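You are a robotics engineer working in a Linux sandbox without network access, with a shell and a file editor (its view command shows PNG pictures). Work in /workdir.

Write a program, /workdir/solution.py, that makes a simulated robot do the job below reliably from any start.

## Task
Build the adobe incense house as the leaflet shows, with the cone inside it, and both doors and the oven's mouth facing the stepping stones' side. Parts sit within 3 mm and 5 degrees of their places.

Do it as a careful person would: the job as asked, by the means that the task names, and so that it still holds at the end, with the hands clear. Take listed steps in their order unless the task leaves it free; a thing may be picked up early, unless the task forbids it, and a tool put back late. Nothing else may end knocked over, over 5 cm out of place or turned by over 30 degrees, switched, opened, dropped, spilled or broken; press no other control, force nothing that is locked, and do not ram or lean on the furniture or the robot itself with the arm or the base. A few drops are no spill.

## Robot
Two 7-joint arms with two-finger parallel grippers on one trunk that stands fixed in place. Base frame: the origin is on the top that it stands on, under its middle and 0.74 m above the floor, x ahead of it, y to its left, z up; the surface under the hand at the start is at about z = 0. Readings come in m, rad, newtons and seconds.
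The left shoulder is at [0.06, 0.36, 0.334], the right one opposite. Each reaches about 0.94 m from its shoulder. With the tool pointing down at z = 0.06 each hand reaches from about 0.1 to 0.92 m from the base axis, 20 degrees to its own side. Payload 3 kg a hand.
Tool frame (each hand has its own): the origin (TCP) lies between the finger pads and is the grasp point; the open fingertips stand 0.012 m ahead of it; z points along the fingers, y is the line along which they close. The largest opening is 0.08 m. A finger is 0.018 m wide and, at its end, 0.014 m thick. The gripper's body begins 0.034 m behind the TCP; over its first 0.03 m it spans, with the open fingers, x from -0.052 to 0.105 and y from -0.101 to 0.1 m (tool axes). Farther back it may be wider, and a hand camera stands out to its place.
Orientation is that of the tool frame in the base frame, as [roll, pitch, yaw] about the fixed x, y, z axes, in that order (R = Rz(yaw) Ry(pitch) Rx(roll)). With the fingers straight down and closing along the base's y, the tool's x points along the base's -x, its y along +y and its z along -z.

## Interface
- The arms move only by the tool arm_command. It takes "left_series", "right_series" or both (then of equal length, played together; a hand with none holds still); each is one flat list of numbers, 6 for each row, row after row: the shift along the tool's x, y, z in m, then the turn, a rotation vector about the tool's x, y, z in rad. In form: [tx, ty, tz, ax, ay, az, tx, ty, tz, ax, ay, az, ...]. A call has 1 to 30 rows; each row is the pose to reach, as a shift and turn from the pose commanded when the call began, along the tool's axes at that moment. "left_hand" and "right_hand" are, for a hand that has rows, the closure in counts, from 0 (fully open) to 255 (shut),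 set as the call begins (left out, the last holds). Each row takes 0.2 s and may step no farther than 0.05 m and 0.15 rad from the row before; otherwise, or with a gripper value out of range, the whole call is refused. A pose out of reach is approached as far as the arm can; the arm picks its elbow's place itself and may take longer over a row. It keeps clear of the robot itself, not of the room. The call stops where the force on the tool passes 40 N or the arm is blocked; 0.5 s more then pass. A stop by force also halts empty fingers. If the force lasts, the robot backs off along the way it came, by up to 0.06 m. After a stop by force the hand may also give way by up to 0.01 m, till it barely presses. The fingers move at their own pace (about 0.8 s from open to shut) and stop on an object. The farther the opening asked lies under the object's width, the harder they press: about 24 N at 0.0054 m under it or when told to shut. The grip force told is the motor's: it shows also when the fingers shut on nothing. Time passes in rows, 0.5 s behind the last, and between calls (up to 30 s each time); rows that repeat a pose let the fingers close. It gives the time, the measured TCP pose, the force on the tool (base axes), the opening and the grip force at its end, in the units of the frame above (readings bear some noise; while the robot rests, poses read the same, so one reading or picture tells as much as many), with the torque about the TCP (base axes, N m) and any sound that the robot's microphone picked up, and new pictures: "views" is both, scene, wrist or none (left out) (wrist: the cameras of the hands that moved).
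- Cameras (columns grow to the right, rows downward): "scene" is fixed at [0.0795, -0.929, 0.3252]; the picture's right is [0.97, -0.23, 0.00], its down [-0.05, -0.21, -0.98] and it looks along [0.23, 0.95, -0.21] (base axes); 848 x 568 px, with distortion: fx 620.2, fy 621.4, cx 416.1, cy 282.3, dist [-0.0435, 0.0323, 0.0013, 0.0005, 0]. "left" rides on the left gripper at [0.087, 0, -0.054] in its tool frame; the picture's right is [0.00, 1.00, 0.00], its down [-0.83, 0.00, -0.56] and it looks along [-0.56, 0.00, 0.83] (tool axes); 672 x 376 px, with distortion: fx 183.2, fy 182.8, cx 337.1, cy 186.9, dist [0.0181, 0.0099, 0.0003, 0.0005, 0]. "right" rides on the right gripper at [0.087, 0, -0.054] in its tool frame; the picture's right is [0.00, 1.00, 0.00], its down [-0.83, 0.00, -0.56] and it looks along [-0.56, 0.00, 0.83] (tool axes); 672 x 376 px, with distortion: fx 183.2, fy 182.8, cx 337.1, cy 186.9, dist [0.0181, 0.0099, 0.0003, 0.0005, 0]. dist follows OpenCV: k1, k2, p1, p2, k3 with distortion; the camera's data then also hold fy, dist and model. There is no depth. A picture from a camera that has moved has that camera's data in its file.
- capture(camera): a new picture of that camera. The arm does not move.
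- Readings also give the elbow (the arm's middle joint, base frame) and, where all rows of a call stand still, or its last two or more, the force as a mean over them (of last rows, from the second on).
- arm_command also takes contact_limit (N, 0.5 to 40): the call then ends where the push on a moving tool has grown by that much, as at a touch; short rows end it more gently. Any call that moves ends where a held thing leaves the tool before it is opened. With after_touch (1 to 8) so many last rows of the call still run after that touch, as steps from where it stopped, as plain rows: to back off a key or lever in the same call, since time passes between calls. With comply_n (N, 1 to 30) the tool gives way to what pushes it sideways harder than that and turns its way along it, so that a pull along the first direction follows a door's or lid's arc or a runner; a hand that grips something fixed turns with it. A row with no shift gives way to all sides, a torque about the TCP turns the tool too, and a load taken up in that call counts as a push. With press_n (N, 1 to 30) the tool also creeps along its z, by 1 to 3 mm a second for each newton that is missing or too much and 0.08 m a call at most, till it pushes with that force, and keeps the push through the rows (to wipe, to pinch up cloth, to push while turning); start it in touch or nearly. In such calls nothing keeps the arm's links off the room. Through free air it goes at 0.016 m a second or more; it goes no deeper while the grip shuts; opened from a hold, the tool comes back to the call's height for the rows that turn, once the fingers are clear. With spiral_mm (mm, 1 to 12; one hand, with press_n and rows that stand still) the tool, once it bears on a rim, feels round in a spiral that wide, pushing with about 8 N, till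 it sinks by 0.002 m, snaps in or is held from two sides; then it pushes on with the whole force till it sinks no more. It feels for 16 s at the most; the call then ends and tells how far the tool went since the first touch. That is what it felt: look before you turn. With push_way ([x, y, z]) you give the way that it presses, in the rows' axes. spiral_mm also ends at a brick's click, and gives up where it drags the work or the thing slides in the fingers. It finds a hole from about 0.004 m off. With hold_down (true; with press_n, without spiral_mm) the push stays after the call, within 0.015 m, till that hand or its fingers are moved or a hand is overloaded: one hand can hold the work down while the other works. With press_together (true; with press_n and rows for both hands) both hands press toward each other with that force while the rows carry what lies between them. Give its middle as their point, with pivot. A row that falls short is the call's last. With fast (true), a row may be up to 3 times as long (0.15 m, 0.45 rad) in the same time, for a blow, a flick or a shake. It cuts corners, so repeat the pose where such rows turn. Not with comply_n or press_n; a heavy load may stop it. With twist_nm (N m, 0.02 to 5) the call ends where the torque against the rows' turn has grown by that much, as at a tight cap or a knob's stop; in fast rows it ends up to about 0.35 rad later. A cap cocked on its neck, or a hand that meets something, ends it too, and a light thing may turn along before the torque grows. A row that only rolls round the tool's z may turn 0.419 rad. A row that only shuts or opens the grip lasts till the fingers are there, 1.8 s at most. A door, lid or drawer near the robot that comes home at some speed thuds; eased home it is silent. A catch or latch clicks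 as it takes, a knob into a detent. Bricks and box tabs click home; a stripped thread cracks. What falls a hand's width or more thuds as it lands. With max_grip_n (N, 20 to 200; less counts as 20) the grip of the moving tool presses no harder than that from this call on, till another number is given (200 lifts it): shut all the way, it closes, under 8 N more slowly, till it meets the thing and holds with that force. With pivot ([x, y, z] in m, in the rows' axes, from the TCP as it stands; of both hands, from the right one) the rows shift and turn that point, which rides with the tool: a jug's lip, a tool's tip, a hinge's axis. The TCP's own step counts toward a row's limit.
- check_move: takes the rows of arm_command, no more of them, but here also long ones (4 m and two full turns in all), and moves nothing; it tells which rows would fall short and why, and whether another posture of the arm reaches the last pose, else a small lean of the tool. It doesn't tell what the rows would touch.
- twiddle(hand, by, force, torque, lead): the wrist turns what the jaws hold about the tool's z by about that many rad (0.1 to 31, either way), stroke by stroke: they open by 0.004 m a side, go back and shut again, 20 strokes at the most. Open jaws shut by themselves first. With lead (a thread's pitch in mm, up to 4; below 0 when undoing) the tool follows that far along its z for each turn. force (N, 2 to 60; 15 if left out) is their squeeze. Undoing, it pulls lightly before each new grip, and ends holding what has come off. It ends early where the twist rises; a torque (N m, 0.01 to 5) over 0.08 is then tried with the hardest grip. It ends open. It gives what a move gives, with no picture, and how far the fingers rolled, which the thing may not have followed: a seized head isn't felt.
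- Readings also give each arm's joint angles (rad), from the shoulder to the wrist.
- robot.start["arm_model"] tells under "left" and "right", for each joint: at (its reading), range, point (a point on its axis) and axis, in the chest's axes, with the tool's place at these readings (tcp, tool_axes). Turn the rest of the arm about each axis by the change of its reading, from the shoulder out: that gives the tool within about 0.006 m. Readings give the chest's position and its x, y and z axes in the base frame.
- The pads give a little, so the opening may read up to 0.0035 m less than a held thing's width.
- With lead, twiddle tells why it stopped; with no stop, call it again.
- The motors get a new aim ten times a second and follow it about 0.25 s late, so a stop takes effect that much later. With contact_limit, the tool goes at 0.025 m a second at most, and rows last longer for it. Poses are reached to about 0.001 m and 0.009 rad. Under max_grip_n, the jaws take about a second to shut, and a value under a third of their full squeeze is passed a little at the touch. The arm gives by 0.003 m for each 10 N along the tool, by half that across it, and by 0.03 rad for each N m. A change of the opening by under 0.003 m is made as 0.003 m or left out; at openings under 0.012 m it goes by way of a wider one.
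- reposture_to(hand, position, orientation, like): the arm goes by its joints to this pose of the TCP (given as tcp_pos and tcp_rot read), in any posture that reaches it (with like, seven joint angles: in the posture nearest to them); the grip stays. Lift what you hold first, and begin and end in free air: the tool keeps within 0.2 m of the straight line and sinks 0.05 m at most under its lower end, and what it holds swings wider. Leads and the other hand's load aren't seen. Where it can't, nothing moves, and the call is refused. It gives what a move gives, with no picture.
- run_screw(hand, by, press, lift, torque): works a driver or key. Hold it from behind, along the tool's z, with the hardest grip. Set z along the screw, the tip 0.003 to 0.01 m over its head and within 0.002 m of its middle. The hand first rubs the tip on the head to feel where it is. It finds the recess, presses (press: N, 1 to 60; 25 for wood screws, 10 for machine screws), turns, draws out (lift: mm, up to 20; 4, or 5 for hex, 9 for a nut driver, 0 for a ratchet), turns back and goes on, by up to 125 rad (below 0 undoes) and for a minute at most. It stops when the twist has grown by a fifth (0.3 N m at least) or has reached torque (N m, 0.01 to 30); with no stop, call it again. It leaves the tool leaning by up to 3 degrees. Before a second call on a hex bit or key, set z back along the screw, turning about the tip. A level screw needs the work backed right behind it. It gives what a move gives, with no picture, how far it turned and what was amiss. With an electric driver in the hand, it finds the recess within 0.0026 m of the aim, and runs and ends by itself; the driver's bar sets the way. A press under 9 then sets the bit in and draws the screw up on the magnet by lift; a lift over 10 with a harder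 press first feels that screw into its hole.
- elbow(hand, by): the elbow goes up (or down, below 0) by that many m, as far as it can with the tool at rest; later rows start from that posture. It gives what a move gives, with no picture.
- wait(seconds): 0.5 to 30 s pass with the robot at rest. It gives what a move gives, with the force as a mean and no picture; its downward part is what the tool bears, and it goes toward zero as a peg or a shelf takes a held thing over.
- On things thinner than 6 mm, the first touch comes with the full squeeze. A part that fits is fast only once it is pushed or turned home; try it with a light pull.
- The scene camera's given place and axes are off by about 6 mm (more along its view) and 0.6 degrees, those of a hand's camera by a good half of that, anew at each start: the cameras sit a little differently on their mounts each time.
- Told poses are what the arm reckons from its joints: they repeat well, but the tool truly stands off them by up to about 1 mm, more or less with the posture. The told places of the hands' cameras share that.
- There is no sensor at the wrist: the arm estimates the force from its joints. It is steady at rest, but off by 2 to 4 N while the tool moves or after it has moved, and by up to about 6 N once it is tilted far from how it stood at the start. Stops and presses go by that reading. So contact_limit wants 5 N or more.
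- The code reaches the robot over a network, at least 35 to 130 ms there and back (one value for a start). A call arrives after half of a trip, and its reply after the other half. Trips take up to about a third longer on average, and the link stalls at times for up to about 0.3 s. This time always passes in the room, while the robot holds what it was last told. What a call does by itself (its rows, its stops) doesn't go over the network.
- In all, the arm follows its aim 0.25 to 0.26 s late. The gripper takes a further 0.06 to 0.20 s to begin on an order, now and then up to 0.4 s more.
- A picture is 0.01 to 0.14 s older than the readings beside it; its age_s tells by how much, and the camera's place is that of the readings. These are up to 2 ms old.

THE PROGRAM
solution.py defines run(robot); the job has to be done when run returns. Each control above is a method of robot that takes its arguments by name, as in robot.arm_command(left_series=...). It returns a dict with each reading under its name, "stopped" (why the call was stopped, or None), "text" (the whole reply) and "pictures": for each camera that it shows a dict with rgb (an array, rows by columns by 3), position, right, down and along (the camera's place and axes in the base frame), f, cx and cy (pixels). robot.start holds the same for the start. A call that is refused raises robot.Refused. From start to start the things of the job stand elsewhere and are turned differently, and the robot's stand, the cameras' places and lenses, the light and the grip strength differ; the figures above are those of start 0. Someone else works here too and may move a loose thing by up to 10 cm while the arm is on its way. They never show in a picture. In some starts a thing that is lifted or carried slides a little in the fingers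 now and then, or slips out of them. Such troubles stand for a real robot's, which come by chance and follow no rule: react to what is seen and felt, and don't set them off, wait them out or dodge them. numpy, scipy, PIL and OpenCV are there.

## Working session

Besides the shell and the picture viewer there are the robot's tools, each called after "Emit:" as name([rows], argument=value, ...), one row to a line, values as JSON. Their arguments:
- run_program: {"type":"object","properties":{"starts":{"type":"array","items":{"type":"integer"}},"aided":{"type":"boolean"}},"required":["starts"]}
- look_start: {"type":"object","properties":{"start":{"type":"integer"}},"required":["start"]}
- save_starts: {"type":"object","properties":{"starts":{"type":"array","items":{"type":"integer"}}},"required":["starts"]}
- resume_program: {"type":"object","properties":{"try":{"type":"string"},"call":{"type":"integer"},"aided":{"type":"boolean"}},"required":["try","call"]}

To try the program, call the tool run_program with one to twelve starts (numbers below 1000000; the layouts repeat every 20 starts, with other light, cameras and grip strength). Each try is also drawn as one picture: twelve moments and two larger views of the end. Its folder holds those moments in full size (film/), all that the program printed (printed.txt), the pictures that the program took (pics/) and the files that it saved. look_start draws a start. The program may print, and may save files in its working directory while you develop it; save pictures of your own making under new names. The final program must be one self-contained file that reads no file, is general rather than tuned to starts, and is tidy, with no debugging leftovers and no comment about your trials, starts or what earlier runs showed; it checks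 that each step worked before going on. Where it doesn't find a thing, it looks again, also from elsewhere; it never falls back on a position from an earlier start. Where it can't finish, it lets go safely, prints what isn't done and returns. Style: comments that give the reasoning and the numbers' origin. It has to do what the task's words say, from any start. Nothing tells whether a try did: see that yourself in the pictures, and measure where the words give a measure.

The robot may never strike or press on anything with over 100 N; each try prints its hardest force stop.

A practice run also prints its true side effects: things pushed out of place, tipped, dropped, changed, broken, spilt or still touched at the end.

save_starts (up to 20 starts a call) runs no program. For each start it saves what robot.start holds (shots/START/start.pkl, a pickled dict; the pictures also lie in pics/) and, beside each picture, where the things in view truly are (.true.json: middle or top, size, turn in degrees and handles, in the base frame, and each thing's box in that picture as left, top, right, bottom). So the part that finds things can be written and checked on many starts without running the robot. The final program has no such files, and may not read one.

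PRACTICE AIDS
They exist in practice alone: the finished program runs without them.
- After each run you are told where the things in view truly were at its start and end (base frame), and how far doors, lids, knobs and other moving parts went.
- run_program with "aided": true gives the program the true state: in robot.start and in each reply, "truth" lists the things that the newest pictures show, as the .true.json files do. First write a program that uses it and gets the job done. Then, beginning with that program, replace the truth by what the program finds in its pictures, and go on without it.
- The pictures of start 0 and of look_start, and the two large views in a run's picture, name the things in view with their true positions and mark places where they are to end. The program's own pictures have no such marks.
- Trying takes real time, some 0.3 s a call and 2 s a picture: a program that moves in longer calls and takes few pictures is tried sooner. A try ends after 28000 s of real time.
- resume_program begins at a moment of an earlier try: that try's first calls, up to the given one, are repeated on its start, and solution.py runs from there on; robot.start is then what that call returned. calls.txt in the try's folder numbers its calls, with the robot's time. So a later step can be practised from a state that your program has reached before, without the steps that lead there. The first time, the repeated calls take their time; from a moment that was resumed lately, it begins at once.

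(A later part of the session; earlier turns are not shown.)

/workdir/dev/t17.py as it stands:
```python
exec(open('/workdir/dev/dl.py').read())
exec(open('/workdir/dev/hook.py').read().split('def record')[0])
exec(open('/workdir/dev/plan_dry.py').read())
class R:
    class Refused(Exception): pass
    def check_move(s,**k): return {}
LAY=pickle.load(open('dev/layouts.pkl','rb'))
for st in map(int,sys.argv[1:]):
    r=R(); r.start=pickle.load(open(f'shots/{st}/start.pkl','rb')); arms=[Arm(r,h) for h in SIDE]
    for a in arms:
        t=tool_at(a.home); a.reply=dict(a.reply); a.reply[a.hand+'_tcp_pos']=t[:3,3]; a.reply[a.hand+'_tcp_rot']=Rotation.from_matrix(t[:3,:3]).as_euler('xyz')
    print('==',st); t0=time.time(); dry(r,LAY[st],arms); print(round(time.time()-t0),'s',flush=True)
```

```bash
cd /workdir; cat src/g_plan.py
```

```text
# ----------------------------------------------------------------------------
# Planning: grasps, clearances and routes
# ----------------------------------------------------------------------------

def off_middle(point):
    """A cost of lying far from where both arms reach best."""
    return np.hypot(point[0] - 0.32, point[1] / 2) / 0.08


def in_corridor(at, farthest):
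    """The stance, moved out from the arms' feet and the mast, and back to `farthest` from the leaflets."""
    nearest = 0.35 - 0.18 * min(((abs(at[1]) - 0.36) / 0.3) ** 2, 1)
    return stance(np.clip(at[0], nearest, farthest), *at[1:])


# A finger may brush a beam, which has bevelled edges and play in its notches.
BEAM_CORE = Shape([block((-52, 52), (-2.5, 2.5), (0, 10), "timber")])


class Obstacles:
    """Fixed things, the robot's own body and the table, to measure clearances against."""

    def __init__(self, things, body=KEEP_OUT):
        self.solids = [(apply(thing.at, piece.points), piece.planes @ inverse(thing.at)) for thing in [*things, *body]
                       for piece in (BEAM_CORE if thing.name == "beam" else thing.shape).pieces]
        self.low = np.array([points.min(0) for points, _ in self.solids])
        self.high = np.array([points.max(0) for points, _ in self.solids])

    def gap(self, things, least=20 * MM, table=True):
        """The least clearance of some things, up to `least`. Face planes give a safe lower bound."""
        for thing in things:
            for piece in thing.shape.pieces:
                points = apply(thing.at, piece.points)
                if table:
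                    least = min(least, points[:, 2].min())
                apart = np.maximum(self.low - points.max(0), points.min(0) - self.high).max(1)
                for number in np.nonzero(apart < least)[0]:
                    other_points, other_planes = self.solids[number]
                    planes = piece.planes @ inverse(thing.at)
                    least = min(least, max(apart[number],
                                           ((points @ other_planes[:, :3].T).min(0) + other_planes[:, 3]).max(),
                                           ((other_points @ planes[:, :3].T).min(0) + planes[:, 3]).max()))
        return least

    def hand_gap(self, at, opening, load=None):
        """The clearance of a whole hand, and of its load (a thing in the tool's frame)."""
        tool = tool_at(at)
        carried = [load.moved(tool @ load.at)] if load else []
        return self.gap(hand_things(tool, opening) + [Thing("hand", FITTINGS, tool)] + carried)

    def crowding(self, at, opening, along_fingers=False, part=None, finger_margin=1 * MM):
        """The cost of coming down to a stance: 0 with room to spare, infinite with none.

        The fingers may touch the part, the rest of the hand may not."""
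        finger_gap, hand_gap = 4 * MM, 16 * MM
        for rise in (0, 0.012, 0.03, 0.055, 0.085):
            tool = tool_at(raised(at, at[2] + rise, along_fingers))
            palm, *fingers = hand_things(tool, opening)
            rest = [palm, Thing("hand", FITTINGS, tool)]
            finger_gap, hand_gap = self.gap(fingers, finger_gap), self.gap(rest, hand_gap)
            if part and not rise:
                hand_gap = Obstacles([part]).gap(rest, hand_gap)
            if finger_gap < finger_margin or hand_gap < 4 * MM:
                return np.inf
        return (4 * MM - finger_gap) / (1.5 * MM) + (16 * MM - hand_gap) / (4 * MM)

    def routes(self, start, end, opening, load=None):
        """Clear ways up, across and down again, lowest first."""
        needed = max(0.8 * min(self.hand_gap(at, opening, load) for at in (start, end)), 3 * MM)
        # At 0.18 m a carried wall clears the house; at 0.34 m it clears the leaflets.
        for height, farthest, slanting in itertools.product((0.18, 0.25, 0.34), (1.0, 0.36), (True, False)):
            first, last = raised(start, height), raised(end, height)
            way = [in_corridor(at, farthest) for at in [first] + steps_along(first, [last], 0.15, 1.2)]
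            if slanting and np.allclose([way[0], way[-1]], [first, last]):
                continue
            if not slanting:
                way = [first] + way + [last]
            checked = steps_along(start, way + [end], 0.02, 0.15) if slanting else steps_along(first, way, 0.02, 0.15)
            if all(self.hand_gap(at, opening, load) > needed for at in checked):
                way = [start] + way + [end]
                yield [at for before, at in zip(way, way[1:]) if not np.allclose(before, at)] or [end]


OPEN_TABLE = Obstacles([])


class Grasp:
    """The tool's pose in a part's frame, the width held, and the openings before and after."""

    def __init__(self, tool, width, wide, loose, cost, along_fingers, exact=False, turning=False):
        self.tool, self.cost = tool, cost
        self.width, self.wide, self.loose = width * MM, wide * MM, loose * MM
        self.along_fingers = along_fingers  # The way that the hand comes and goes; otherwise straight down and up.
        self.exact = exact  # It keeps the part well enough in place to set it into a seat.
        self.turning = turning  # It serves to turn a fallen part over.
        self.best_release = None

    def release_cost(self, part):
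        if self.best_release is None:
            self.best_release = min((release[0] for release in releases(part, self.tool, self.loose)), default=np.inf)
        return self.best_release

    def hover(self, at):
        """The stance for a first look: fingertips above every loose part, and well above this stance."""
        return raised(at, max(0.11, at[2] + 0.045), self.along_fingers)

    def lifted_clear(self, at, load):
        """The stance in which the lift ends. A fallen part goes straight up, out of whatever it lies among."""
        if self.turning:
            return at + (0.085 - load.moved(tool_at(at) @ load.at).points[:, 2].min()).clip(0.03) * RISE
        return self.hover(at)


def upright_grasp(kind, x, floor, heading, pitch, width, spare, cost):
    # The finger's end is 12 mm ahead of the tool's origin and reaches 9.3 mm to each side.
    tip = 12 * np.array([abs(np.sin(pitch)), np.cos(pitch)]) + 9.3 * np.array([np.cos(pitch), abs(np.sin(pitch))])
    # At a beam's end the fingers reach no farther in than upright ones would. Laid far over, they reach just
    # past the part's middle, which keeps the hand off what it leans away from; a round part may creep out then.
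    laid_over = not -40 * DEG < pitch < 28 * DEG
    reach = 9.3 if abs(x) > 40 else 6.5 if laid_over else tip[0]
    back = np.sign(pitch) * (tip[0] - reach)
    tool = tool_at(stance((x - back * np.cos(heading)) * MM, -back * np.sin(heading) * MM, (floor + tip[1]) * MM, heading, pitch))
    # Between two beams there is room only for the least step that the jaws can make.
    return Grasp(tool, width, width + 2 * spare, width + (3.3 if spare < 6 else 6), cost,
                 abs(pitch) > 20 * DEG and "wall" not in kind, exact=not (laid_over and kind in SEEM_ROUND))


ANY_WAY, TWO_WAYS, CROSSWAYS = range(0, 360, 15), (0, 180), (90, 270)
# A pad may lie right across the oven's mouth, but not on one edge of it.
OVEN_WAYS = [angle for angle in ANY_WAY if angle % 180 not in (15, 165)]
WALL_HOLDS = [(0, 37, TWO_WAYS, 10, 6, 0), (0, 52, TWO_WAYS, 10, 6, 3)]
# Where to hold each part: x, height of the fingertips, headings, width, the spare room for each finger on the
# way down (mm, degrees), and a cost. The free holds keep the fingertips a millimetre or more above the rim of
# the part's seat; the dear ones are for getting a part out of a tight spot.
HOLDS = {
    "holder": [(0, 8.5, ANY_WAY, 32.2, 10, 0), (0, 3.5, ANY_WAY, 32.2, 5, 4)],
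    "cone": [(0, 10, ANY_WAY, 14.6, 10, 0), (0, 4, ANY_WAY, 14.6, 5, 4)],
    "door wall": WALL_HOLDS,
    "plain wall": WALL_HOLDS,
    "short wall": WALL_HOLDS + [(0, 45, CROSSWAYS, 54, 5, 4)],
    # Beside a short wall there is no room for a finger, but the beams' ends stand out of the house.
    # A beam that points away from the camera is mostly hidden by the fingers.
    "beam": [(0, 2.5, TWO_WAYS, 10, 5, 0), (49, 1, [0], 10, 5, 0), (-49, 1, [180], 10, 5, 0),
             (49, 1, [180], 10, 5, 2), (-49, 1, [0], 10, 5, 2),
             (0, 2.5, TWO_WAYS, 10, 1.7, 6), (49, 1, TWO_WAYS, 10, 1.7, 6), (-49, 1, TWO_WAYS, 10, 1.7, 6)],
    "roof": [(BLOCK_AT[0], 10.5, range(0, 360, 90), 18, 8, 0), (0, 1.5, TWO_WAYS, 54, 6, 4)],
    "room": [(0, 12.5, CROSSWAYS, 42, 10, 0), (0, 21.5, TWO_WAYS, 36, 10, 0), (0, 21.5, CROSSWAYS, 42, 5, 2)],
    "chimney": [(0, 7, ANY_WAY, 22.2, 10, 0), (0, 18, ANY_WAY, 21.4, 5, 3)],
    "oven": [(0, 9.5, OVEN_WAYS, 41.8, 10, 0), (0, 16, OVEN_WAYS, 41.8, 5, 3)],
    "cactus": [(0, 42, TWO_WAYS, 13, 10, 0), (0, 60, range(0, 360, 30), 13, 6, 5)],
}
# The steepest pitches are for parts close to an arm's foot. Negative ones tip the camera up, out of the way.
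GRASPS = {kind: [upright_grasp(kind, x, floor, heading * DEG, pitch * DEG, width, spare, cost)
                 for x, floor, headings, width, spare, cost in holds
                 for heading in headings for pitch in (0, -6, 6, -12, 12, -18, 18, -24, 24, 30, -36, 36, -45, -53)]
          for kind, holds in HOLDS.items()}

RADIAL = list(circle(0, 0, 0, 1, 24)[:-1])
LONG_WALL_PINCHES = [([Z], 60.7, (-46, 46), 0, 36.4), ([Z], 66.7, (-13, 13), 0, 33.4),
                     ([Y], 10, (-46, -13, 13, 46), 0, (16, 36, 57))]
# Where a fallen part can be pinched: closing lines, width, and the x, y and z of points between the pads (mm).
PINCHES = {
    "holder": [(RADIAL[:12], 32.2, 0, 0, (5, 8, 11)), ([Z], 15.8, (-12, 12), 0, 8)],
    "cone": [(RADIAL[:12], 14.6, 0, 0, (7, 11, 14.5))],
    # A long wall that lies on its side can often be reached only by its tab, end to end.
    "door wall": LONG_WALL_PINCHES + [([X], 70, 0, 0, 1.5)],
    "plain wall": LONG_WALL_PINCHES + [([X], 50, 0, 0, 1.5)],
    "short wall": [([X], 54, 0, 0, (16, 36, 57)), ([Z], 66.7, 0, 0, 33.4), ([Y], 10, (-17, 0, 17), 0, (16, 36, 57))],
    "beam": [([Y, Z], 10, (-45, -25, 0, 25, 45), 0, 5)],
    "roof": [([Y], 54, (-37, 0, 37), 0, 3.3), ([Z], 6.6, (-38, 5, 38), (-20, 20), 3.3), ([X, Y], 18, -18, 0, 15)],
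    "room": [([X], 42, 0, (-9, 0, 9), (8, 16, 24)), ([Y], 36, (-12, 0, 12), 0, (8, 16, 24)),
             ([Z], 32.5, (-14, 14), (-10, 10), 16.3)],
    "chimney": [(RADIAL[:12], 22.2, 0, 0, (7, 12, 17))],
    "oven": [(RADIAL[:12], 41.8, 0, 0, (8, 13, 17))],
    "cactus": [([X], 33, 0, 0, 46), ([Y], 13, 0, 0, (42, 58)), (RADIAL[:12], 25.8, 0, 0, 12), (RADIAL[3:10], 13, 0, 0, 62)],
}
# Where such a point may lie on the pad (the tool's x and z in mm), and a cost: near its corner it may work loose.
PAD_SPOTS = [(0, 3, 0), (0, 8, 0.5), (5, 7.5, 1.5), (-5, 7.5, 1.5), (6.5, 9.3, 3), (-6.5, 9.3, 3)]
LONG_WALL_RESTS = [([Z], 0, 0), ([X, -X], 1, 0), ([Y, -Y], 2, 20)]
# How a part can rest: which of its axes may point up, how many quarter turns that is from upright, and
# the tilt (degrees) from which it settles so, at about 60 % of its tipping angle. The roof cannot stand
# on edge, so it is leaned over and let down.
RESTS = {
    "holder": [([Z], 0, 36), (RADIAL, 1, 14), ([-Z], 2, 36)],
    "cone": [([Z], 0, 20), (RADIAL, 1, 20)],
    "door wall": LONG_WALL_RESTS,
    "plain wall": LONG_WALL_RESTS,
    "short wall": [([Z], 0, 0), ([X, -X], 1, 0), ([Y, -Y], 1, 20)],
    "beam": [([Y, -Y, Z, -Z], 0, 10)],
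    "roof": [([Z], 0, 75), ([-Z], 2, 20)],
    "room": [([Z], 0, 26), ([X, -X, Y, -Y], 1, 22), ([-Z], 2, 26)],
    "chimney": [([Z], 0, 24), (RADIAL, 1, 26), ([-Z], 2, 22)],
    "oven": [([Z], 0, 30), (RADIAL, 1, 10)],
    "cactus": [([Z], 0, 16), ([Y, -Y], 1, 20)],
}


def releases(part, hold, opening):
    """The two best ways to let a part go on a table with the tool at `hold`: (cost, pose over the origin, axis then up)."""
    found = []
    for ups, turns_left, slack in RESTS[part.name]:
        for up, down in zip(ups, -np.array(ups) @ hold[:3, :3]):
            resting = np.arctan2(down[0], down[2])
            for share in (0, 0.5, 0.75, 1) if slack else [0]:
                pitch = np.sign(resting) * max(abs(resting) - share * slack * DEG, 0)
                if abs(down[1]) < 0.1 and abs(pitch) < 60 * DEG:
                    load = part.moved(tool_at(stance(0, 0, 0, 0, pitch)) @ inverse(hold))
                    at = stance(0.5, 0, -load.points[:, 2].min(), 0, pitch)
                    cost = 30 * turns_left + 3 * share + OPEN_TABLE.crowding(at, opening, True, finger_margin=0.5 * MM) / 2
                    found.append((cost, pose((*-load.centre[:2], at[2])) @ load.at, up if turns_left else None))
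    return sorted((option for option in found if option[0] < np.inf), key=lambda option: option[0])[:2]


def turning_grasps(part):
    """Grasps for a part that lies anyhow, with the hand swung about each closing line that is level enough."""
    solid = Obstacles([part], ())
    for lines, width, *places in PINCHES[part.name]:
        wide, loose = min(width + 14, 80), min(width + 12, 80)
        lines = np.array(lines) @ part.at[:3, :3].T
        lines = lines[np.abs(lines[:, 2]) < min(np.abs(lines[:, 2]).min() + 0.1, 0.8)]
        points = apply(part.at, np.array(list(itertools.product(*map(np.atleast_1d, places)))) * MM)
        for line, swing in itertools.product(np.vstack([lines, -lines]), (0, -15, 15, -27, 27, -36, 36, -45, 45, -50, -55)):
            tool = tool_at(stance(0, 0, 0, np.arctan2(-line[0], line[1]), 0, np.arcsin(line[2]))) @ pose(turn=Y * swing * DEG)
            for point, (x, z, cost) in itertools.product(points, PAD_SPOTS):
                tool[:3, 3] = point - tool[:3, :3] @ (x * MM, 0, z * MM)
                # Far from its middle a part hangs heavily on the pads' friction.
                cost += np.linalg.norm(point - part.centre) / (30 * MM)
                if solid.gap(hand_things(tool, wide * MM)[1:], MM, table=False) > 0:
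                    yield Grasp(inverse(part.at) @ tool, width, wide, loose, cost, True, turning=True)


def pick_options(arms, part, obstacles, grasps=None):
    """(cost, arm, grasp, stance) for each way to take the part where it stands."""
    options = []
    for grasp in grasps or (GRASPS[part.name] if part.upright else turning_grasps(part)):
        stances = [(arm, arm.stance_for(part.at @ grasp.tool)) for arm in arms]
        strains = [max(arm.strain(at), arm.strain(grasp.hover(at))) for arm, at in stances]
        if min(strains) < np.inf:
            cost = grasp.cost + obstacles.crowding(stances[0][1], grasp.wide, grasp.along_fingers, part)
            if grasp.turning and cost < np.inf:
                cost += grasp.release_cost(part)
            options += [(cost + strain, arm, grasp, at) for strain, (arm, at) in zip(strains, stances)]
    return [option for option in options if option[0] < np.inf]


HOPELESS = 25


@functools.cache
def righting(kind, up):
    """A part at rest over the origin with that axis up, its axis that then points along x, and the best holds to turn it on."""
    ahead = X if up[2] else Z
    part = make(kind, pose(turn=Rotation.from_matrix([ahead, np.cross(up, ahead), up]).as_rotvec()))
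    part.at = pose((*-part.centre[:2], -part.points[:, 2].min())) @ part.at
    on_table, best = part.moved(pose(0.5 * X) @ part.at), {}
    for grasp in turning_grasps(on_table):
        at = stance_of(on_table.at @ grasp.tool, 0)
        cost = grasp.cost + OPEN_TABLE.crowding(at, grasp.wide, True, on_table)
        cost += grasp.release_cost(part) if cost < np.inf else 0
        key = round(at[3] / (30 * DEG)) % 12, round(at[4] / (15 * DEG))
        best[key] = min(best.get(key, (np.inf, None)), (cost, grasp), key=lambda option: option[0])
    ranked = sorted(best.values(), key=lambda option: option[0])
    return part, ahead, [grasp for cost, grasp in ranked[:8] if cost < ranked[0][0] + 15]


def model_up(part, up):
    return tuple(Y if part.name in ROUND + ("oven",) and not up[2] else up)


def righting_cost(arms, part, up, obstacles):
    """How much harder than at best it is to turn a part on, once it has settled with that axis up.

    For that the hand has to lie over to a certain side, where it needs much room."""
    model, ahead, grasps = righting(part.name, model_up(part, up))
    x, y, _ = part.at[:3, :3] @ ahead
    settled = model.moved(flat_pose(*part.centre[:2], np.arctan2(y, x)) @ model.at)
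    least = min((grasp.release_cost(model) for grasp in grasps), default=0)
    return min([HOPELESS] + [option[0] - least for option in pick_options(arms, settled, obstacles, grasps)])


def righting_spots(arms, part, up, world):
    """Goals from which a part that lies with that axis up can be turned on; on a crowded table there are few."""
    model, obstacles, found = righting(part.name, model_up(part, up))[0], Obstacles(world.apart_from([part])), []
    for x, y in sorted(itertools.product(np.arange(0.17, 0.51, 0.03), np.arange(-0.29, 0.47, 0.03)), key=off_middle):
        if len(found) < 8 and not world.is_taken((x, y)):
            trials = [model.moved(flat_pose(x, y, yaw) @ model.at) for yaw in np.arange(0, 360, 30) * DEG]
            costs = [righting_cost(arms, trial, up, obstacles) if obstacles.gap([trial], table=False) > 12 * MM else HOPELESS
                     for trial in trials]
            if min(costs) < 0.7 * HOPELESS and world.is_bare(world.views, part, (x, y)):
                found.append((x, y, np.argmin(costs) * 30 * DEG))
    # The hand may hold the part in any of four ways round.
    return [(off_middle((x, y)) + world.chance.uniform(0, 2), flat_pose(x, y, yaw + turn * np.pi / 2))
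            for x, y, yaw in found for turn in range(4)]


def righting_order(arms, parts, world):
    """First the parts that can be turned where they lie; the others take turns, from the top of a heap down."""
    def stuck(part):
        lying = [up for ups, turns_left, _ in RESTS[part.name] for up in ups if turns_left and part.at[2, :3] @ up > 0.98]
        return not lying or righting_cost(arms, part, lying[0], Obstacles(world.apart_from([part]))) == HOPELESS

    return sorted(parts, key=lambda part: (stuck(part), len(part.spots), -part.centre[2]))


class Placing:
    """The costs of setting a part down at any of some goals, each given as (own cost, pose).

    With arms given, what it will cost them to go on with a part that is not yet upright counts too."""

    def __init__(self, goals, obstacles, arms=()):
        self.goals, self.obstacles, self.arms, self.known = goals, obstacles, arms, {}

    def options(self, arm, part, grasp, hold):
        """(cost, the part's pose, stance) for an arm whose tool is at `hold` in the part's frame."""
        attitudes = releases(part, hold, grasp.loose) if grasp.turning else [(0, np.eye(4), None)]
        for (own_cost, goal), (release_cost, attitude, up) in itertools.product(self.goals, attitudes):
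            tool = goal @ attitude @ hold
            # For a round part many holds and goals come to the same tool pose.
            key = arm.hand, grasp.loose, (tool.round(4) + 0.0).tobytes()
                at = arm.stance_for(tool)
                cost = max(arm.strain(at), arm.strain(raised(at, at[2] + 0.06, grasp.turning)))
                if cost < np.inf:
                    cost += self.obstacles.crowding(at, grasp.loose, grasp.turning, finger_margin=0.5 * MM)
                self.known[key] = cost, at
            cost, at = self.known[key]
            if cost < np.inf:
                if self.arms and up is not None:
                    cost += HOPELESS if release_cost > attitudes[0][0] + 15 else righting_cost(
                        self.arms, part.moved(goal @ attitude), up, self.obstacles)
                    # A spot where it has lain before has not served.
                    cost += 10 * sum(np.linalg.norm(spot - goal[:2, 3]) < 0.05 for spot in part.spots)
                yield own_cost + release_cost + cost, goal @ attitude, at


def spots_aside(arms, part, world):
    """Goals on open table. For the part that is next to be placed, the cost of taking it on from there counts too."""
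    spots, seat = world.free_spots(part), next(iter(world.open_seats()), None)
    if not (seat and seat.kind == part.name and part.upright):
        return spots
    obstacles = Obstacles(world.apart_from([part]))
    placing = Placing(world.goals(seat), obstacles)
    holds = sorted(((cost, arm, grasp) for arm in arms for grasp in GRASPS[part.name] if grasp.exact
                    for cost, _, _ in placing.options(arm, part, grasp, grasp.tool)), key=lambda hold: hold[0] + hold[2].cost)
    return [(cost + 2 * min([20] + [more + pick[0] for more, arm, grasp in holds[:30]
                                    for pick in pick_options([arm], part.moved(spot), obstacles, [grasp])]), spot)
            for cost, spot in spots]


class Attempts:
    """Options by rising cost. One that proves out of reach makes those with like stances dearer."""

    def __init__(self, costs, limit):
        self.costs, self.limit = np.array(costs, float), limit

    def __iter__(self):
        for _ in range(self.limit):
            if np.isfinite(self.costs).any():
                self.last = self.costs.argmin()
                self.costs[self.last] = np.inf
                yield self.last

    def shun(self, arms, stances, hopeless=True):
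        share = np.array([arm is arms[self.last] for arm in arms]) * likeness(np.array(stances), stances[self.last])
        self.costs += np.where(hopeless & (share > 0.9999), np.inf, 2 * share)


def plan_transfer(arms, parts, goals, world, exact=False):
    """The part, arm, grasp and route to it, such that the arm can then also set it on one of the goals."""
    placing = Placing(goals, Obstacles(world.apart_from(parts if len(parts) == 1 else [])))
    obstacles = {part: Obstacles(world.apart_from([part])) for part in parts}
    picks = [(*option, part) for part in parts for option in pick_options(arms, part, obstacles[part]) if option[2].exact >= exact]
    # Where there are many goals, one of the cheapest holds will suit one of them.
    options = [(cost + more + abs(place[3] - pick[3]) / np.pi, part, arm, grasp, pick, place)
               for cost, arm, grasp, pick, part in sorted(picks, key=lambda option: option[0])[:6000 // max(len(goals), 1)]
               for more, _, place in placing.options(arm, part, grasp, grasp.tool)]
    if not options:
        return None
    costs, _, users, _, picks, places = zip(*options)
    attempts, approaches = Attempts(costs, 70), {}
    for number in attempts:
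        cost, part, arm, grasp, pick, place = options[number]
        load, lift = part.moved(inverse(grasp.tool)), pick + part.lift * RISE
        top = grasp.lifted_clear(lift, load)
        if (part, arm, grasp) not in approaches:
            way = next(obstacles[part].routes(arm.stance, grasp.hover(pick), grasp.wide), None)
            leaving = [load.moved(tool_at(at) @ load.at) for at in steps_along(lift, [top], 8 * MM, 1)]
            # A fallen part may rub along what it has been leaning on.
            clear = way and obstacles[part].gap(leaving) > (-3 if grasp.turning else 1) * MM
            approaches[part, arm, grasp] = way if clear and arm.can_follow(way + [pick, lift, top]) else None
        way = approaches[part, arm, grasp]
        if not way:
            attempts.shun(users, picks)
            continue
        onward = next(obstacles[part].routes(top, over_place(load, place, world), grasp.width, load), None)
        if onward and arm.can_follow(way + onward + [place]):
            print("  plan", part.name, arm.hand, f"cost {cost:.1f}", show(pick), show(place), len(way), len(onward), f"{onward[-2][2]:.2f}")  # DEV
            return part, arm, grasp, way
        attempts.shun(users, places, hopeless=False)
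    return None


def over_place(load, place, world):
    """The stance for a first look at a place: with the load above the whole house, which may have been moved."""
    foot = load.moved(tool_at(place) @ load.at).points[:, 2].min()
    top = max(item.points[:, 2].max() for item in world.group(world.plinth))
    return place + max(top - foot + 12 * MM, 45 * MM) * RISE


def slides(part, obstacles):
    """Each way in which a part can slide to where it has more room, with the (cost, length) of such slides."""
    def room(shift):
        return obstacles.gap([part.moved(pose(shift) @ part.at)], 70 * MM, table=False)

    now = room((0, 0, 0))
    # A part that is sunk in a slot cannot slide; any other may rub along what it leans on.
    for way in RADIAL if now > -4 * MM else []:
        options = []
        for length in np.arange(10, 150, 10) * MM:
            then = room(way * length)
            if then < min(now, 0) - 1.5 * MM:
                break
            if then > max(now, 0) + 8 * MM:
                options.append(((70 * MM - then) / (8 * MM) + length / (50 * MM) + off_middle(part.centre + way * length), length))
        if options:
            yield way, sorted(options)


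def pushing_stances(part, way):
    """(cost, stance) of shut fingers 4 mm behind a part, low enough to catch 3 mm of its side."""
    def gap(at):
        return solid.gap(hand_things(tool_at(at), 0)[1:], 0.1, table=False)

    solid, ahead = Obstacles([part], ()), stance(*way)
    # The fingertips pass 2 mm over the table, the beams' board or one of the thicker bases.
    for floor, aside, turn, pitch in itertools.product(
            np.array([2, 8, 17.5]) * MM, (0, -0.25, 0.25), np.arange(0, 360, 45) * DEG, np.array([0, -20, 20, -35]) * DEG):
        x, y, _ = part.centre + part.shape.radius * (aside * np.cross(Z, way) - way) - 30 * MM * way
        at = stance(x, y, floor + (12 * np.cos(pitch) + 9.3 * abs(np.sin(pitch))) * MM, np.arctan2(way[1], way[0]) + turn, pitch)
        for _ in range(4):
            at += (gap(at) - 4 * MM) * ahead
        if gap(at + 3 * MM * RISE + 8 * MM * ahead) < 0:
            # Off its middle, or with an edge of the fingers, the part is apt to turn away.
            yield floor / (4 * MM) + 6 * abs(aside) + abs(np.sin(2 * turn)), at


def plan_push(arms, part, world):
    """An arm, its route to behind a part, and the stroke with which its shut fingers slide that into the open; or None."""
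    obstacles, options = Obstacles(world.apart_from([part])), []
    for way, lengths in slides(part, obstacles):
        lengths = [option for option in lengths if world.is_bare(world.views, part, part.centre + way * option[1])]
        for cost, at in pushing_stances(part, way) if lengths else []:
            cost += obstacles.crowding(at, 0, part=part)
            free = 0
            while cost < np.inf and free < 0.15 and obstacles.hand_gap(at + stance(*way * (free + 10 * MM)), 0) > 1 * MM:
                free += 10 * MM
            for more, length in [option for option in lengths if option[1] < free][:3]:
                stroke = stance(*way * (length + 4 * MM))
                more += obstacles.crowding(at + stroke, 0)
                for arm in arms:
                    start = arm.stance_for(tool_at(at))
                    strain = max(map(arm.strain, (start, start + stroke, raised(start, 0.11))))
                    options.append((cost + more + strain, arm, start, stroke))
    attempts = Attempts([option[0] for option in options], 40)
    for number in attempts:
        cost, arm, start, stroke = options[number]
        way = next(obstacles.routes(arm.stance, raised(start, 0.11), 0), None)
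        if way and arm.can_follow(way + [start, start + stroke, raised(start + stroke, 0.11)]):
            print("  push plan", part.name, arm.hand, f"cost {cost:.1f}", show(start), show(stroke), len(options))  # DEV
            return arm, way + [start], stroke
        attempts.shun(*list(zip(*options))[1:3])
    return None


def plan_look(arms, point, side, eyes, floor, world, hiding=()):
    """An arm and its route to a view of a point from one side (a base-frame angle), or None.

    The camera may stand at any of the eyes (degrees off that side, distance, height), with the tool above the floor."""
    obstacles = Obstacles(world.apart_from([]))
    hiding = list(hiding) + BODY + [thing for thing in world.apart_from([]) if thing.name == "leaflet"]
    options = []
    for arm, (off, distance, height), pitch in itertools.product(arms, eyes, (0, 20, -20)):
        angle = side + off * DEG
        eye = np.r_[point[:2] + distance * np.array([np.cos(angle), np.sin(angle)]), height]
        tool = tool_at(stance(0, 0, 0, angle + np.pi, pitch * DEG))
        tool[:3, 3] = eye - (tool @ arm.mount.told)[:3, 3]
        at = arm.stance_for(tool)
        cost = max(arm.strain(at), arm.strain(raised(at, 0.11))) + abs(off) / 15 + np.hypot(distance, height) / 0.02
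        if cost < np.inf and at[2] > floor and cast(hiding, eye, unit(point - eye)[None])[0][0] > np.linalg.norm(point - eye):
            options.append((cost + 2 * obstacles.crowding(at, FULL_OPENING, finger_margin=3.9 * MM), arm, at))
    attempts = Attempts([option[0] for option in options], 15)
    for number in attempts:
        cost, arm, at = options[number]
        way = next(obstacles.routes(arm.stance, raised(at, 0.11), FULL_OPENING), None)
        if way and arm.can_follow(way + [at]):
            print("  look plan", arm.hand, f"cost {cost:.1f}", show(at))  # DEV
            return arm, way + [at]
        attempts.shun(*list(zip(*options))[1:])
    return None
```

```bash
cd /workdir; cat src/h_world.py
```

```text
# ----------------------------------------------------------------------------
# What is on the table, and where each part belongs
# ----------------------------------------------------------------------------

WORK_AREA = (0.0, 0.62, -0.56, 0.55)
FREE_LIFT = 12 * MM
# Parts whose outline fits at several headings, though only one of them is right.
LOOK_ALIKE_WAYS = {"door wall": 2, "roof": 2, "room": 4, "oven": 24, "cactus": 2}
# The things to find, large ones first, and what lies in the slots of each (kind, x, y, z in mm).
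INVENTORY = [("leaflet", []), ("leaflet", []), ("plinth", []),
             ("rack", [("door wall", 0, -44, 9), ("plain wall", 0, 0, 9), ("short wall", -36, 44, 9), ("short wall", 36, 44, 9)]),
             ("board", [("beam", 0, y, 14) for y in (-38, 0, 38)]),
             ("barrel", []), ("roof", []), ("room", []), ("cactus", []), ("oven", []), ("holder", []), ("chimney", []), ("cone", [])]
# A leaflet is found by its lower edge: paper on one side, table on the other.
LEAFLET_FOOT = Shape([block((-24, 24), (-235, 235), (0, 4), "table"), block((0, 25), (-210, 210), (0, 4), "cream")])
# Beyond the work area stand other kits, which are not looked at, with their leaflets at the back.
UNSURVEYED = [Thing("unsurveyed", Shape([block((0, 900), ys, (0, 120), ""), block((450, 900), ys, (0, 265), "")]), np.eye(4))
              for ys in ((-900, -590), (590, 900))]
# Reckoned from a leaflet's foot: the room's wall, which is 185 mm or more behind it, less 25 mm for the arm's wrist;
# and the next table's leaflet, which stands up to 60 mm farther forward.
BACKDROP = Shape([block((160, 400), (-1200, 1200), (0, 900), ""),
                  Piece([(x, y, z) for y in (530, 1200) for x, z in ((-60, 0), (75, 265), (200, 265), (200, 0))], "")])


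class Seat:
    """A place in the house: the pose in the plinth's frame, and how deep the part sinks in there.

    Guides are the parts that bound it along the plinth's x and y. They have play of their own,
    so the seat goes with them."""

    def __init__(self, name, kind, at, z, depth, turn=0, guides=((), ())):
        self.name, self.kind, self.depth, self.guides = name, kind, depth * MM, guides
        self.at = flat_pose(at[0] * MM, at[1] * MM, turn * DEG, z * MM)
        ways = 24 if kind in ROUND else 1 if kind in LOOK_ALIKE_WAYS else 2
        self.turns = [flat_pose(0, 0, 2 * np.pi * way / ways) for way in range(ways)]


def in_house(x, y):
    return HOUSE_AT[0] + x, HOUSE_AT[1] + y


LONG_WALLS, SHORT_WALLS = ("door wall", "plain wall"), ("left wall", "right wall")
# The leaflet's steps, in its order. In the 14 mm plinth the slots are 6 mm deep, the round recesses 7 mm.
SEATS = [
    Seat("incense holder", "holder", HOUSE_AT, 7, 7),
    Seat("incense cone", "cone", HOUSE_AT, 15, 8, guides=(["incense holder"],) * 2),
    Seat("door wall", "door wall", in_house(0, -33), 8, 6),
    Seat("plain wall", "plain wall", in_house(0, 33), 8, 6),
    Seat("left wall", "short wall", in_house(-51, 0), 8, 66.7, 90, ((), LONG_WALLS)),
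    Seat("right wall", "short wall", in_house(51, 0), 8, 66.7, 90, ((), LONG_WALLS)),
    Seat("left beam", "beam", in_house(-26, 0), 54, 20.7, 90, (LONG_WALLS, ())),
    Seat("right beam", "beam", in_house(26, 0), 54, 20.7, 90, (LONG_WALLS, ())),
    Seat("middle beam", "beam", in_house(0, 0), 54, 20.7, 90, (LONG_WALLS, ())),
    Seat("flat roof", "roof", HOUSE_AT, 64, 10.7, guides=(SHORT_WALLS, LONG_WALLS)),
    Seat("upper room", "room", in_house(*BLOCK_AT), 70.4, 14.2, guides=(["flat roof"],) * 2),
    Seat("chimney pot", "chimney", in_house(*SPIGOT_AT), 70.4, 9.3, guides=(["flat roof"],) * 2),
    # The oven before the cactus, which would be in the hand's way.
    Seat("dome oven", "oven", OVEN_AT, 7, 7),
    Seat("cactus", "cactus", CACTUS_AT, 7, 7),
]


class Item(Thing):
    """A thing of the job, and what is known of it."""

    def __init__(self, kind, at, base=None):
        super().__init__(kind, SHAPES[kind], at)
        self.base = base  # The item that it stands on and moves with.
        self.level = at[2, 3]  # The height of what it stands on.
        self.found = False
        self.in_doubt = False  # It may have left its place or fallen over, and needs a close look.
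        self.spots = []  # Where it has been set aside.
        self.bumps = 0  # How often a hand has met something on its way down to it.
        self.lift = FREE_LIFT  # How far it has to go straight up before it is free.
        self.views = []  # The views that show it where it is now.
        self.heading_known = kind not in LOOK_ALIKE_WAYS

    @property
    def upright(self):
        return tilt_of(self.at) < 6 * DEG


def at_rest(part, bases):
    """A fitted pose without its noise: if it is nearly square to the table, then quite so, and on what it nearly touches.

    A beam's roll and a round part's spin cannot be seen, and are set level."""
    axes, middle = part.at[:3, :3], part.shape.centre
    if part.name == "beam":
        axes = axes @ pose(turn=X * np.arctan2(-axes[2, 1], axes[2, 2]))[:3, :3]
    elif part.name in ROUND + ("oven",) and abs(axes[2, 2]) < 0.99:
        axes = axes @ flat_pose(0, 0, np.arctan2(-axes[2, 0], axes[2, 1]))[:3, :3]
    up = axes @ axes[2].round()
    square = np.linalg.norm(up - Z) < 2.5 * DEG
    if square:
        axes = pose(turn=np.cross(up, Z))[:3, :3] @ axes
    at = pose(part.centre, Rotation.from_matrix(axes).as_rotvec()) @ pose(-middle)
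    points = part.moved(at).points
    gap = np.min(points[:, 2] - top_heights(bases, points))
    return lifted(at, -gap) if square and abs(gap) < 2 * MM else at


def levelled(group):
    """Copies of a base and of what it carries, standing square on the table."""
    at = group[0].at
    change = flat_pose(*at[:2, 3], yaw_of(at)) @ inverse(at) if group[0].name not in HOLDS else np.eye(4)
    return [item.moved(change @ item.at) for item in group]


class World:
    def __init__(self):
        self.items, self.seated = [], {}
        self.views, self.overviews = [], []  # Of the latest survey.
        self.surveyed = []  # The parts as they lay then.
        self.taken_spots = []  # Where a close view has shown something that the survey did not.
        self.chance = np.random.default_rng(0)
        for kind, riders in INVENTORY:
            # Until it is found, a thing is as likely to be anywhere round the middle of the work area.
            base = Item(kind, flat_pose(np.mean(WORK_AREA[:2]), 0))
            self.items += [base] + [Item(name, base.at @ pose(np.array(at) * MM), base) for name, *at in riders]
        self.parts = [item for item in self.items if item.name in HOLDS]
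        self.plinth = next(item for item in self.items if item.name == "plinth")

    def apart_from(self, things):
        feet = [item.at[0, 3] for item in self.items if item.found and item.name == "leaflet"]
        return self.occluders(things) + UNSURVEYED + [Thing("unsurveyed", BACKDROP, flat_pose(x, 0)) for x in feet[:1]]

    def occluders(self, things):
        return [item for item in self.items if item.found and item not in things]

    def group(self, base):
        return [base] + [item for item in self.items if item.base is base]

    def loose(self, kind):
        """The parts of a kind that are yet to be placed; one that sits badly in the house comes before all others."""
        parts = [item for item in self.items if item.name == kind and item.found and item not in self.seated.values()]
        return [part for part in parts if part.base is self.plinth] or parts

    def strays(self, kind):
        """Parts that have fallen over, or lie on the plinth out of their turn."""
        return [part for part in self.parts if part.found and part not in self.seated.values()
                and (not part.upright or part.base is self.plinth and part.name != kind)]

    def all_found(self):
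        return all(item.found for item in self.parts + [self.plinth])

    def open_seats(self):
        return [seat for seat in SEATS if seat.name not in self.seated]

    def built_from(self, seat):
        """The parts that sit in this seat and in later ones, in the leaflet's order."""
        return [self.seated[other.name] for other in SEATS[SEATS.index(seat):] if other.name in self.seated]

    def goal(self, seat):
        """Where the seat is now, in the base frame."""
        at = seat.at.copy()
        for axis, guides in enumerate(seat.guides):
            shifts = [(inverse(self.plinth.at) @ self.seated[other.name].at - other.at)[axis, 3]
                      for other in SEATS if other.name in guides and other.name in self.seated]
            at[axis, 3] += np.mean(shifts) if shifts else 0
        return self.plinth.at @ at

    def guides(self, seat):
        return [part for name, part in self.seated.items() if any(name in names for names in seat.guides)]

    def goals(self, seat):
        return [(0, self.goal(seat) @ turn) for turn in seat.turns]

    def is_bare(self, views, part, point, if_hidden=False):
        """Whether the views show nothing but table where the part would stand, and round it."""
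        radius = part.shape.radius / MM + 12
        patch = Thing("patch", Shape([turned([(radius, 0), (radius, 0.5)], "shaded table", sides=12)]), flat_pose(*point[:2]))
        known = self.apart_from([]) + self.surveyed * (views is self.views)
        area, share = colour_match(views, [patch], known).get("shaded table", (0, 0))
        return share > 0.8 if area > 100 else if_hidden

    def is_taken(self, point):
        return any(np.linalg.norm(spot - point) < 0.07 for spot in self.taken_spots[-3:])

    def free_spots(self, part):
        """Goals (cost, pose) on open table; turned as in the house, the part is easiest to take on from there."""
        obstacles = Obstacles(self.apart_from([] if part.upright else [part]))
        radius = part.shape.radius / MM
        probe = Shape([turned([(radius, 0), (radius, 10)], "", sides=12)])
        ranked = []
        for x, y in itertools.product(np.arange(0.2, 0.45, 0.02), np.arange(-0.32, 0.41, 0.02)):
            room = obstacles.gap([Thing("probe", probe, flat_pose(x, y))], 120 * MM, table=False)
            if room > 12 * MM:
                ranked.append((max(70 * MM - room, 0) / (20 * MM) + off_middle((x, y)), room, x, y))
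        spots, (count, apart) = [], (9, 0.07) if part.upright else (16, 0.05)
        for cost, room, x, y in sorted(ranked):
            # To stand a fallen part up, the hand has to lie over, with its whole width near the table.
            cost += 0 if part.upright else (120 * MM - room) / (10 * MM)
            if len(spots) < count and all(np.hypot(x - a, y - b) > apart for _, a, b in spots) and not self.is_taken((x, y)):
                spots += [(cost, x, y)] * int(self.is_bare(self.views, part, (x, y)))
        yaw = yaw_of(self.plinth.at)
        # A little chance keeps a part from going to and fro between two spots, neither of which serves.
        return [(cost + abs(turn) / 45 * (part.upright and part.name in LOOK_ALIKE_WAYS) + self.chance.uniform(0, 2),
                 flat_pose(x, y, yaw + turn * DEG)) for cost, x, y in spots for turn in range(-180, 180, 30)]

    def misfit(self, seat, part):
        """How far a part is off its seat, as a share of the 3 mm and 5 degrees that are allowed."""
        offs = [inverse(self.plinth.at @ seat.at @ turn) @ part.at for turn in seat.turns]
        centre = part.shape.centre
        off = min(offs, key=lambda matrix: abs(yaw_of(matrix)))
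        angle = tilt_of(off) if part.name in ROUND else Rotation.from_matrix(off[:3, :3]).magnitude()
        return max(np.linalg.norm(apply(off, centre) - centre) / (3 * MM), angle / (5 * DEG))

    def update(self, views, held=None):
        """Check all that is known against a survey's views, and search them for the rest."""
        self.views, self.overviews = views, [Overview(view) for view in views]
        self.plinth.in_doubt = False
        groups = [self.group(item) for item in self.items if item.base is None and item is not held]
        moved = [group for group in groups if group[0].found and not self.still_there(views, group)]
        for group in moved:
            print("  not where it was:", group[0].name)  # DEV
            group[0].in_doubt = group[0].name in HOLDS
            for item in group:
                item.found = False
        for group in groups:
            if not group[0].found:
                self.search(group)
        for group in moved:
            # A base that is found nowhere else has lost some of what it carried, or lies under it.
            for item in group:
                item.found |= group[0].name not in HOLDS
        for part in self.items:
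            if part.found and part.base and not self.shown(views, part):
                print("  has left its base:", part.name)  # DEV
                part.in_doubt = True

    def note_survey(self):
        self.surveyed = [part.moved(part.at) for part in self.parts if part.found]

    def still_there(self, views, group):
        trial, others = levelled(group), self.apart_from(group)
        showing = nearest_views(views, trial, others, 5)
        if not showing or group[0].name == "leaflet":
            return True
        if settle(showing, trial, others) < 0.62:
            return False
        for item, fitted in zip(group, trial):
            item.at = fitted.at
        return True

    def shown(self, views, part):
        """Whether the views leave the part's pose unrefuted. Chance edges bear out up to half of an outline."""
        others = self.apart_from([part])
        seen, support = borne_out(nearest_views(views, [part], others, 5), part, others)
        print(f"     shown {part.name} {seen:.0f} {support:.2f}")  # DEV
        return seen < 50 or support > 0.6

    def search(self, group):
        base = group[0]
        level = flat_pose(*base.at[:2, 3], yaw_of(base.at)) if len(group) > 1 else base.at
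        template = [item.moved(inverse(level) @ item.at) for item in group]
        others = self.occluders(group)
        if base.name == "leaflet":
            # A leaflet is only to be kept clear of, so a poorer fit will do.
            needed = 0.45
            trial, support = locate(self.overviews, template, others, (0.35, 0.62, -0.9, 0.4), np.arange(-15, 16, 3) * DEG,
                                    [Thing("leaflet", LEAFLET_FOOT, np.eye(4))])
        else:
            needed = 0.66
            turns = [0] if base.name in ROUND + ("oven",) else np.arange(0, 360, 10) * DEG
            # A part that was seen before has not gone far, and the neighbouring kits have things of its colour.
            near = np.repeat(base.centre[:2], 2) + np.tile((-0.25, 0.25), 2)
            area = np.clip(near, np.repeat(WORK_AREA[::2], 2), np.repeat(WORK_AREA[1::2], 2)) if base.in_doubt else WORK_AREA
            trial, support = locate(self.overviews, template, others, area, turns)
        print("  search", base.name, f"{support:.2f}", show(trial[0].at) if trial else None)  # DEV
        if support < needed:
            return
        for item, fitted in zip(group, trial):
            item.at, item.found, item.views = fitted.at, True, list(self.views)
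            item.heading_known = item.name not in LOOK_ALIKE_WAYS or item in self.seated.values()
        base.level, base.lift = 0.0, FREE_LIFT

    def likely_places(self):
        """Where a close look is due: at each part in doubt, then wherever a lost one may lie."""
        yield from (part.centre * (1, 1, 0) for part in self.parts if part.found and part.in_doubt)
        for part in self.parts:
            if not part.found:
                yield from colour_spots(self.overviews, part, self.occluders([]))
                yield part.centre * (1, 1, 0)

    def release(self, part):
        """The part is no longer on its base, nor in a seat."""
        part.base, part.bumps = None, 0
        self.seated = {name: other for name, other in self.seated.items() if other is not part}

    def lose(self, part):
        self.release(part)
        part.found, part.in_doubt = False, True

    def identify(self, views, point, held):
        """Sort out what lies round a point, from close views of it."""
        def away(thing):
            return np.linalg.norm((thing.centre - point)[:2])

        for base in self.items:
            if base.found and base.name not in HOLDS and away(base) < 0.2:
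                self.still_there(views, self.group(base))
        for part in self.parts:
            if part.found and part is not held and away(part) < 0.15:
                if (part.in_doubt and away(part) < 0.06) or not self.shown(views, part):
                    self.confirm(views, part)
        overviews = [Overview(view) for view in views]
        while lost := {part.name: part for part in sorted(self.parts, key=away, reverse=True) if not part.found}:
            # The clearest is taken first, and then counts as hiding part of the others.
            results = [(*recognise(overviews, part, self.occluders([]), point), part) for part in lost.values()]
            print("  identify", show(pose(point)), *[f"| {p.name} {e:.0f} {s:.2f} {show(t.at) if t else ''}" for e, s, t, p in results])  # DEV
            evidence, support, trial, part = max(results, key=lambda result: result[0] * (result[1] > 0.7))
            # A look-alike has just over 70 % of a small outline on edges.
            if support <= 0.7 or evidence * (support - 0.6) < 9:
                break
            part.heading_known = part.name not in LOOK_ALIKE_WAYS
            self.register(views, part, trial)
            # Seen from one side only, a pose is not to be trusted yet.
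            part.in_doubt = away(part) > 0.06

    def confirm(self, views, part):
        """Keep a part that is still on its base, if perhaps nudged; any other has to be recognised anew."""
        trial, base = part.moved(part.at), part.base
        fit(views, [freedom := Freedom([trial], pose(part.centre), [2 * MM] * 3, [3 * DEG] * 3)], self.apart_from([part]))
        print(f"  confirm {part.name} {freedom.seen:.0f} {freedom.support:.2f}", show(trial.at @ inverse(part.at)))  # DEV
        self.lose(part)
        if base and freedom.support > 0.7:
            self.register(views, part, trial)

    def register(self, views, part, trial):
        """Take a part as lying like the trial, on the base that is under it, and in a seat if it sits there."""
        bases = [item for item in self.items if item.found and item.name in ("plinth", "rack", "board")]
        part.at = at = at_rest(trial, bases)
        part.level, part.lift, part.views = at[2, 3], FREE_LIFT, list(views)
        part.found, part.in_doubt = True, False
        part.base = next((base for base in bases if top_heights([base], part.centre[None])[0] > 0), None)
        if part.upright and not part.heading_known:
            part.heading_known = self.judge_heading(part) and part.name != "oven"
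        for seat in self.open_seats():
            if seat.kind == part.name and np.linalg.norm((self.goal(seat) - at)[:3, 3]) < 15 * MM:
                part.lift = seat.depth + 5 * MM
                if part.heading_known and self.misfit(seat, part) < 0.85:
                    self.seated[seat.name] = part
        print("  registered", part.name, show(part.at), part.base and part.base.name, part in self.seated.values())  # DEV

    def judge_heading(self, part):
        """Turn the part to the heading that its views bear out; tells whether they leave no doubt."""
        others = self.apart_from([part])
        views = nearest_views(part.views, [part], others, 6)
        margin = heading_margin(views, part, others, LOOK_ALIKE_WAYS[part.name])
        settle(views, [part], others)
        print("  heading", part.name, f"{margin:.0f}", show(part.at))  # DEV
        # Wrong headings lead by up to 5, from noise alone.
        return margin > 14

    def measure(self, views, part, with_heading=True):
        """Fit a resting part to close views."""
        def fitted():
            return refit(views, [part], others, pose(part.centre), (5 * MM, 5 * MM, 0.7 * MM), (0, 0, 8 * DEG * with_heading))

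        before, others = part.at, self.apart_from([part])
        part.at = lifted(before, part.level - before[2, 3])
        freedom = fitted()
        if part.name == "beam":
            fit_lengthwise(views, part, others, 1.5)
            freedom = fitted()
        record("measure " + part.name, views[-1], self, [freedom])  # DEV
        # The newest view counts by itself too: the part may have been moved since the others were taken.
        seen, support = borne_out(views[-1:], part, others)
        print(f"       newest {seen:.0f} {support:.2f}")  # DEV
        if freedom.support < 0.6 or (seen > 25 and support < 0.5):
            part.at, part.in_doubt = before, True
            raise Trouble(f"the {part.name} is not where it was seen")

    def measure_house(self, view, without=()):
        """Fit the plinth and all on it to a view. A slight tilt takes up what is left of the camera's error."""
        house = [item for item in self.group(self.plinth) if item not in without]
        trial = levelled(house)
        whole = refit([view], trial, self.apart_from(house), trial[0].at, (3 * MM, 3 * MM, 1 * MM), np.array([0.3, 0.3, 2]) * DEG)
        if whole.support < 0.6:
            record("house", view, self, [whole])  # DEV
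            self.plinth.in_doubt = True
            raise Trouble("the plinth is not where it was seen")
        for item, fitted in zip(house, trial):
            item.at = fitted.at
        record("house", view, self, [whole])  # DEV
        self.check_house(view, without)

    def check_house(self, view, without=()):
        """Make sure that the plinth and each part on it are where they are taken to be."""
        for item in self.group(self.plinth):
            outline = visible_outline(view, item, self.apart_from([item]))
            # Marks are left out, as they vanish against the house's dark inside.
            outline = [column[~outline[4]] for column in outline]
            points = apply(item.at, outline[0])
            if len(points) > 30 and item not in without:
                reach = max(2.5, view.focal[0] * MM / np.median(np.linalg.norm(points - view.eye, axis=1)))
                # Chance edges bear out up to half of an outline; a true one has over 80 %, unless little of it is in view.
                if np.mean(measure_edges(view, item, outline, reach)[2] > 0) < (0.6 if len(points) > 100 else 0.45):
                    item.in_doubt = True
                    raise Trouble(f"the {item.name} is no longer in its place")

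    def measure_guides(self, view, seat):
        guides = self.guides(seat)
        if guides:
            freedoms = [Freedom([guide], guide.at, (0.4 * MM, 0.4 * MM, 0), (0, 0, 0.4 * DEG)) for guide in guides]
            fit([view], freedoms, self.apart_from(guides), (2.5, 2))
            record("guides", None, self, freedoms)  # DEV

    def wall_spread(self, view):
        """How far out the top of each long wall leans from the house's middle."""
        walls = [self.seated[name] for name in LONG_WALLS]
        trials = [wall.moved(wall.at) for wall in walls]
        for wall, trial in zip(walls, trials):
            refit([view], [trial], self.apart_from([wall]), wall.at @ pose((0, 0, 6 * MM)), (0, 0, 0), (3 * DEG, 0, 0))
        tops = [apply(inverse(self.plinth.at) @ trial.at, (0, 0, 66 * MM)) for trial in trials]
        return np.abs(np.array(tops)[:, 1] - HOUSE_AT[1] * MM)

    def check_surroundings(self, view, part):
        """Someone may have moved a neighbour, perhaps into the hand's way."""
        for base in self.items:
            if base.found and base.base is None and base is not part and base.name not in ("leaflet", "barrel"):
                group = self.group(base)
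                area, share = max(colour_match([view], group, self.apart_from(group)).values(), default=(0, 1))
                if area > 150 and share < 0.6: print(f"     neighbour {base.name} {area:.0f} {share:.2f}")  # DEV
                if area > 150 and share < 0.15 and np.linalg.norm(base.centre - view.eye) < 0.35:
                    raise Trouble(f"the {base.name} is not where it was seen")
```

```bash
cd /workdir; export OMP_NUM_THREADS=1; cat dev/dl.py | head -30; (timeout 500 python3 dev/t17.py 2 15 8 6 > /tmp/a.txt 2>&1 &) ; (timeout 500 python3 dev/t17.py 11 19 1 5 > /tmp/b.txt 2>&1 &); echo started
```

```text
import os,glob,pickle,sys,json,time
for f in sorted(glob.glob('/workdir/src/*.py')): exec(compile(open(f).read(),f,'exec'))
np.set_printoptions(precision=1,suppress=True,linewidth=200,floatmode="fixed",sign=" ")
def vec(T): return np.r_[T[:3,3]*1000,Rotation.from_matrix(T[:3,:3]).as_rotvec()/DEG]
def draw(view,things,others=(),scale=2,crop=None,gain=1.2,edges=True):
    im=cv2.resize(np.clip(view.rgb[...,::-1]*float(gain),0,255).astype('uint8'),None,fx=scale,fy=scale,interpolation=cv2.INTER_CUBIC)
    allp=[]
    for t in things:
        o=visible_outline(view,t,[u for u in list(things)+list(others) if u is not t])
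        if not len(o[0]): continue
        px=view.project(apply(t.at,o[0])); n,tg,w=measure_edges(view,t,o,2); allp.append(px)
        for p,q,ww in zip(px,tg,w):
            ok=ww>0 and np.linalg.norm(p-q)<1.3
            cv2.circle(im,tuple(int(round(v*16)) for v in (p+0.5)*scale-0.5),10 if scale<3 else 16,(0,255,0) if ok else (255,0,255),-1,cv2.LINE_AA,4)
    if crop:
        c=np.vstack(allp) if allp else np.array([[336,188.]]); c=(c.min(0)+c.max(0))/2*scale
        im=cv2.getRectSubPix(im,crop,tuple(np.round(c)+0.5))
    return im
def sheet(ims,n,name='/workdir/pics/a.png'):
    ims=list(ims)+[np.zeros_like(ims[0])]*(-len(ims)%n)
    cv2.imwrite(name,np.vstack([np.hstack(ims[k:k+n]) for k in range(0,len(ims),n)]))
def truth_of(L):
    T={}
    for l in L:
        for t in l[2].get('truth',[]): T[(t['name'],tuple(t['centre']))]=t
    return list(T.values())
MS=np.r_[[5*MM]*3,[0.5*DEG]*3]; SS=np.r_[[0.3*MM]*3,[0.05*DEG]*3]
def calibrate_log(L,M=None,verbose=False):
    t=[t for t in truth_of(L) if 'plinth' in t['name']][0]
    M={h:Mount([r for _,hh,r in L if hh==h and h in r['pictures']][0],h) for h in SIDE}; out={}
started
```

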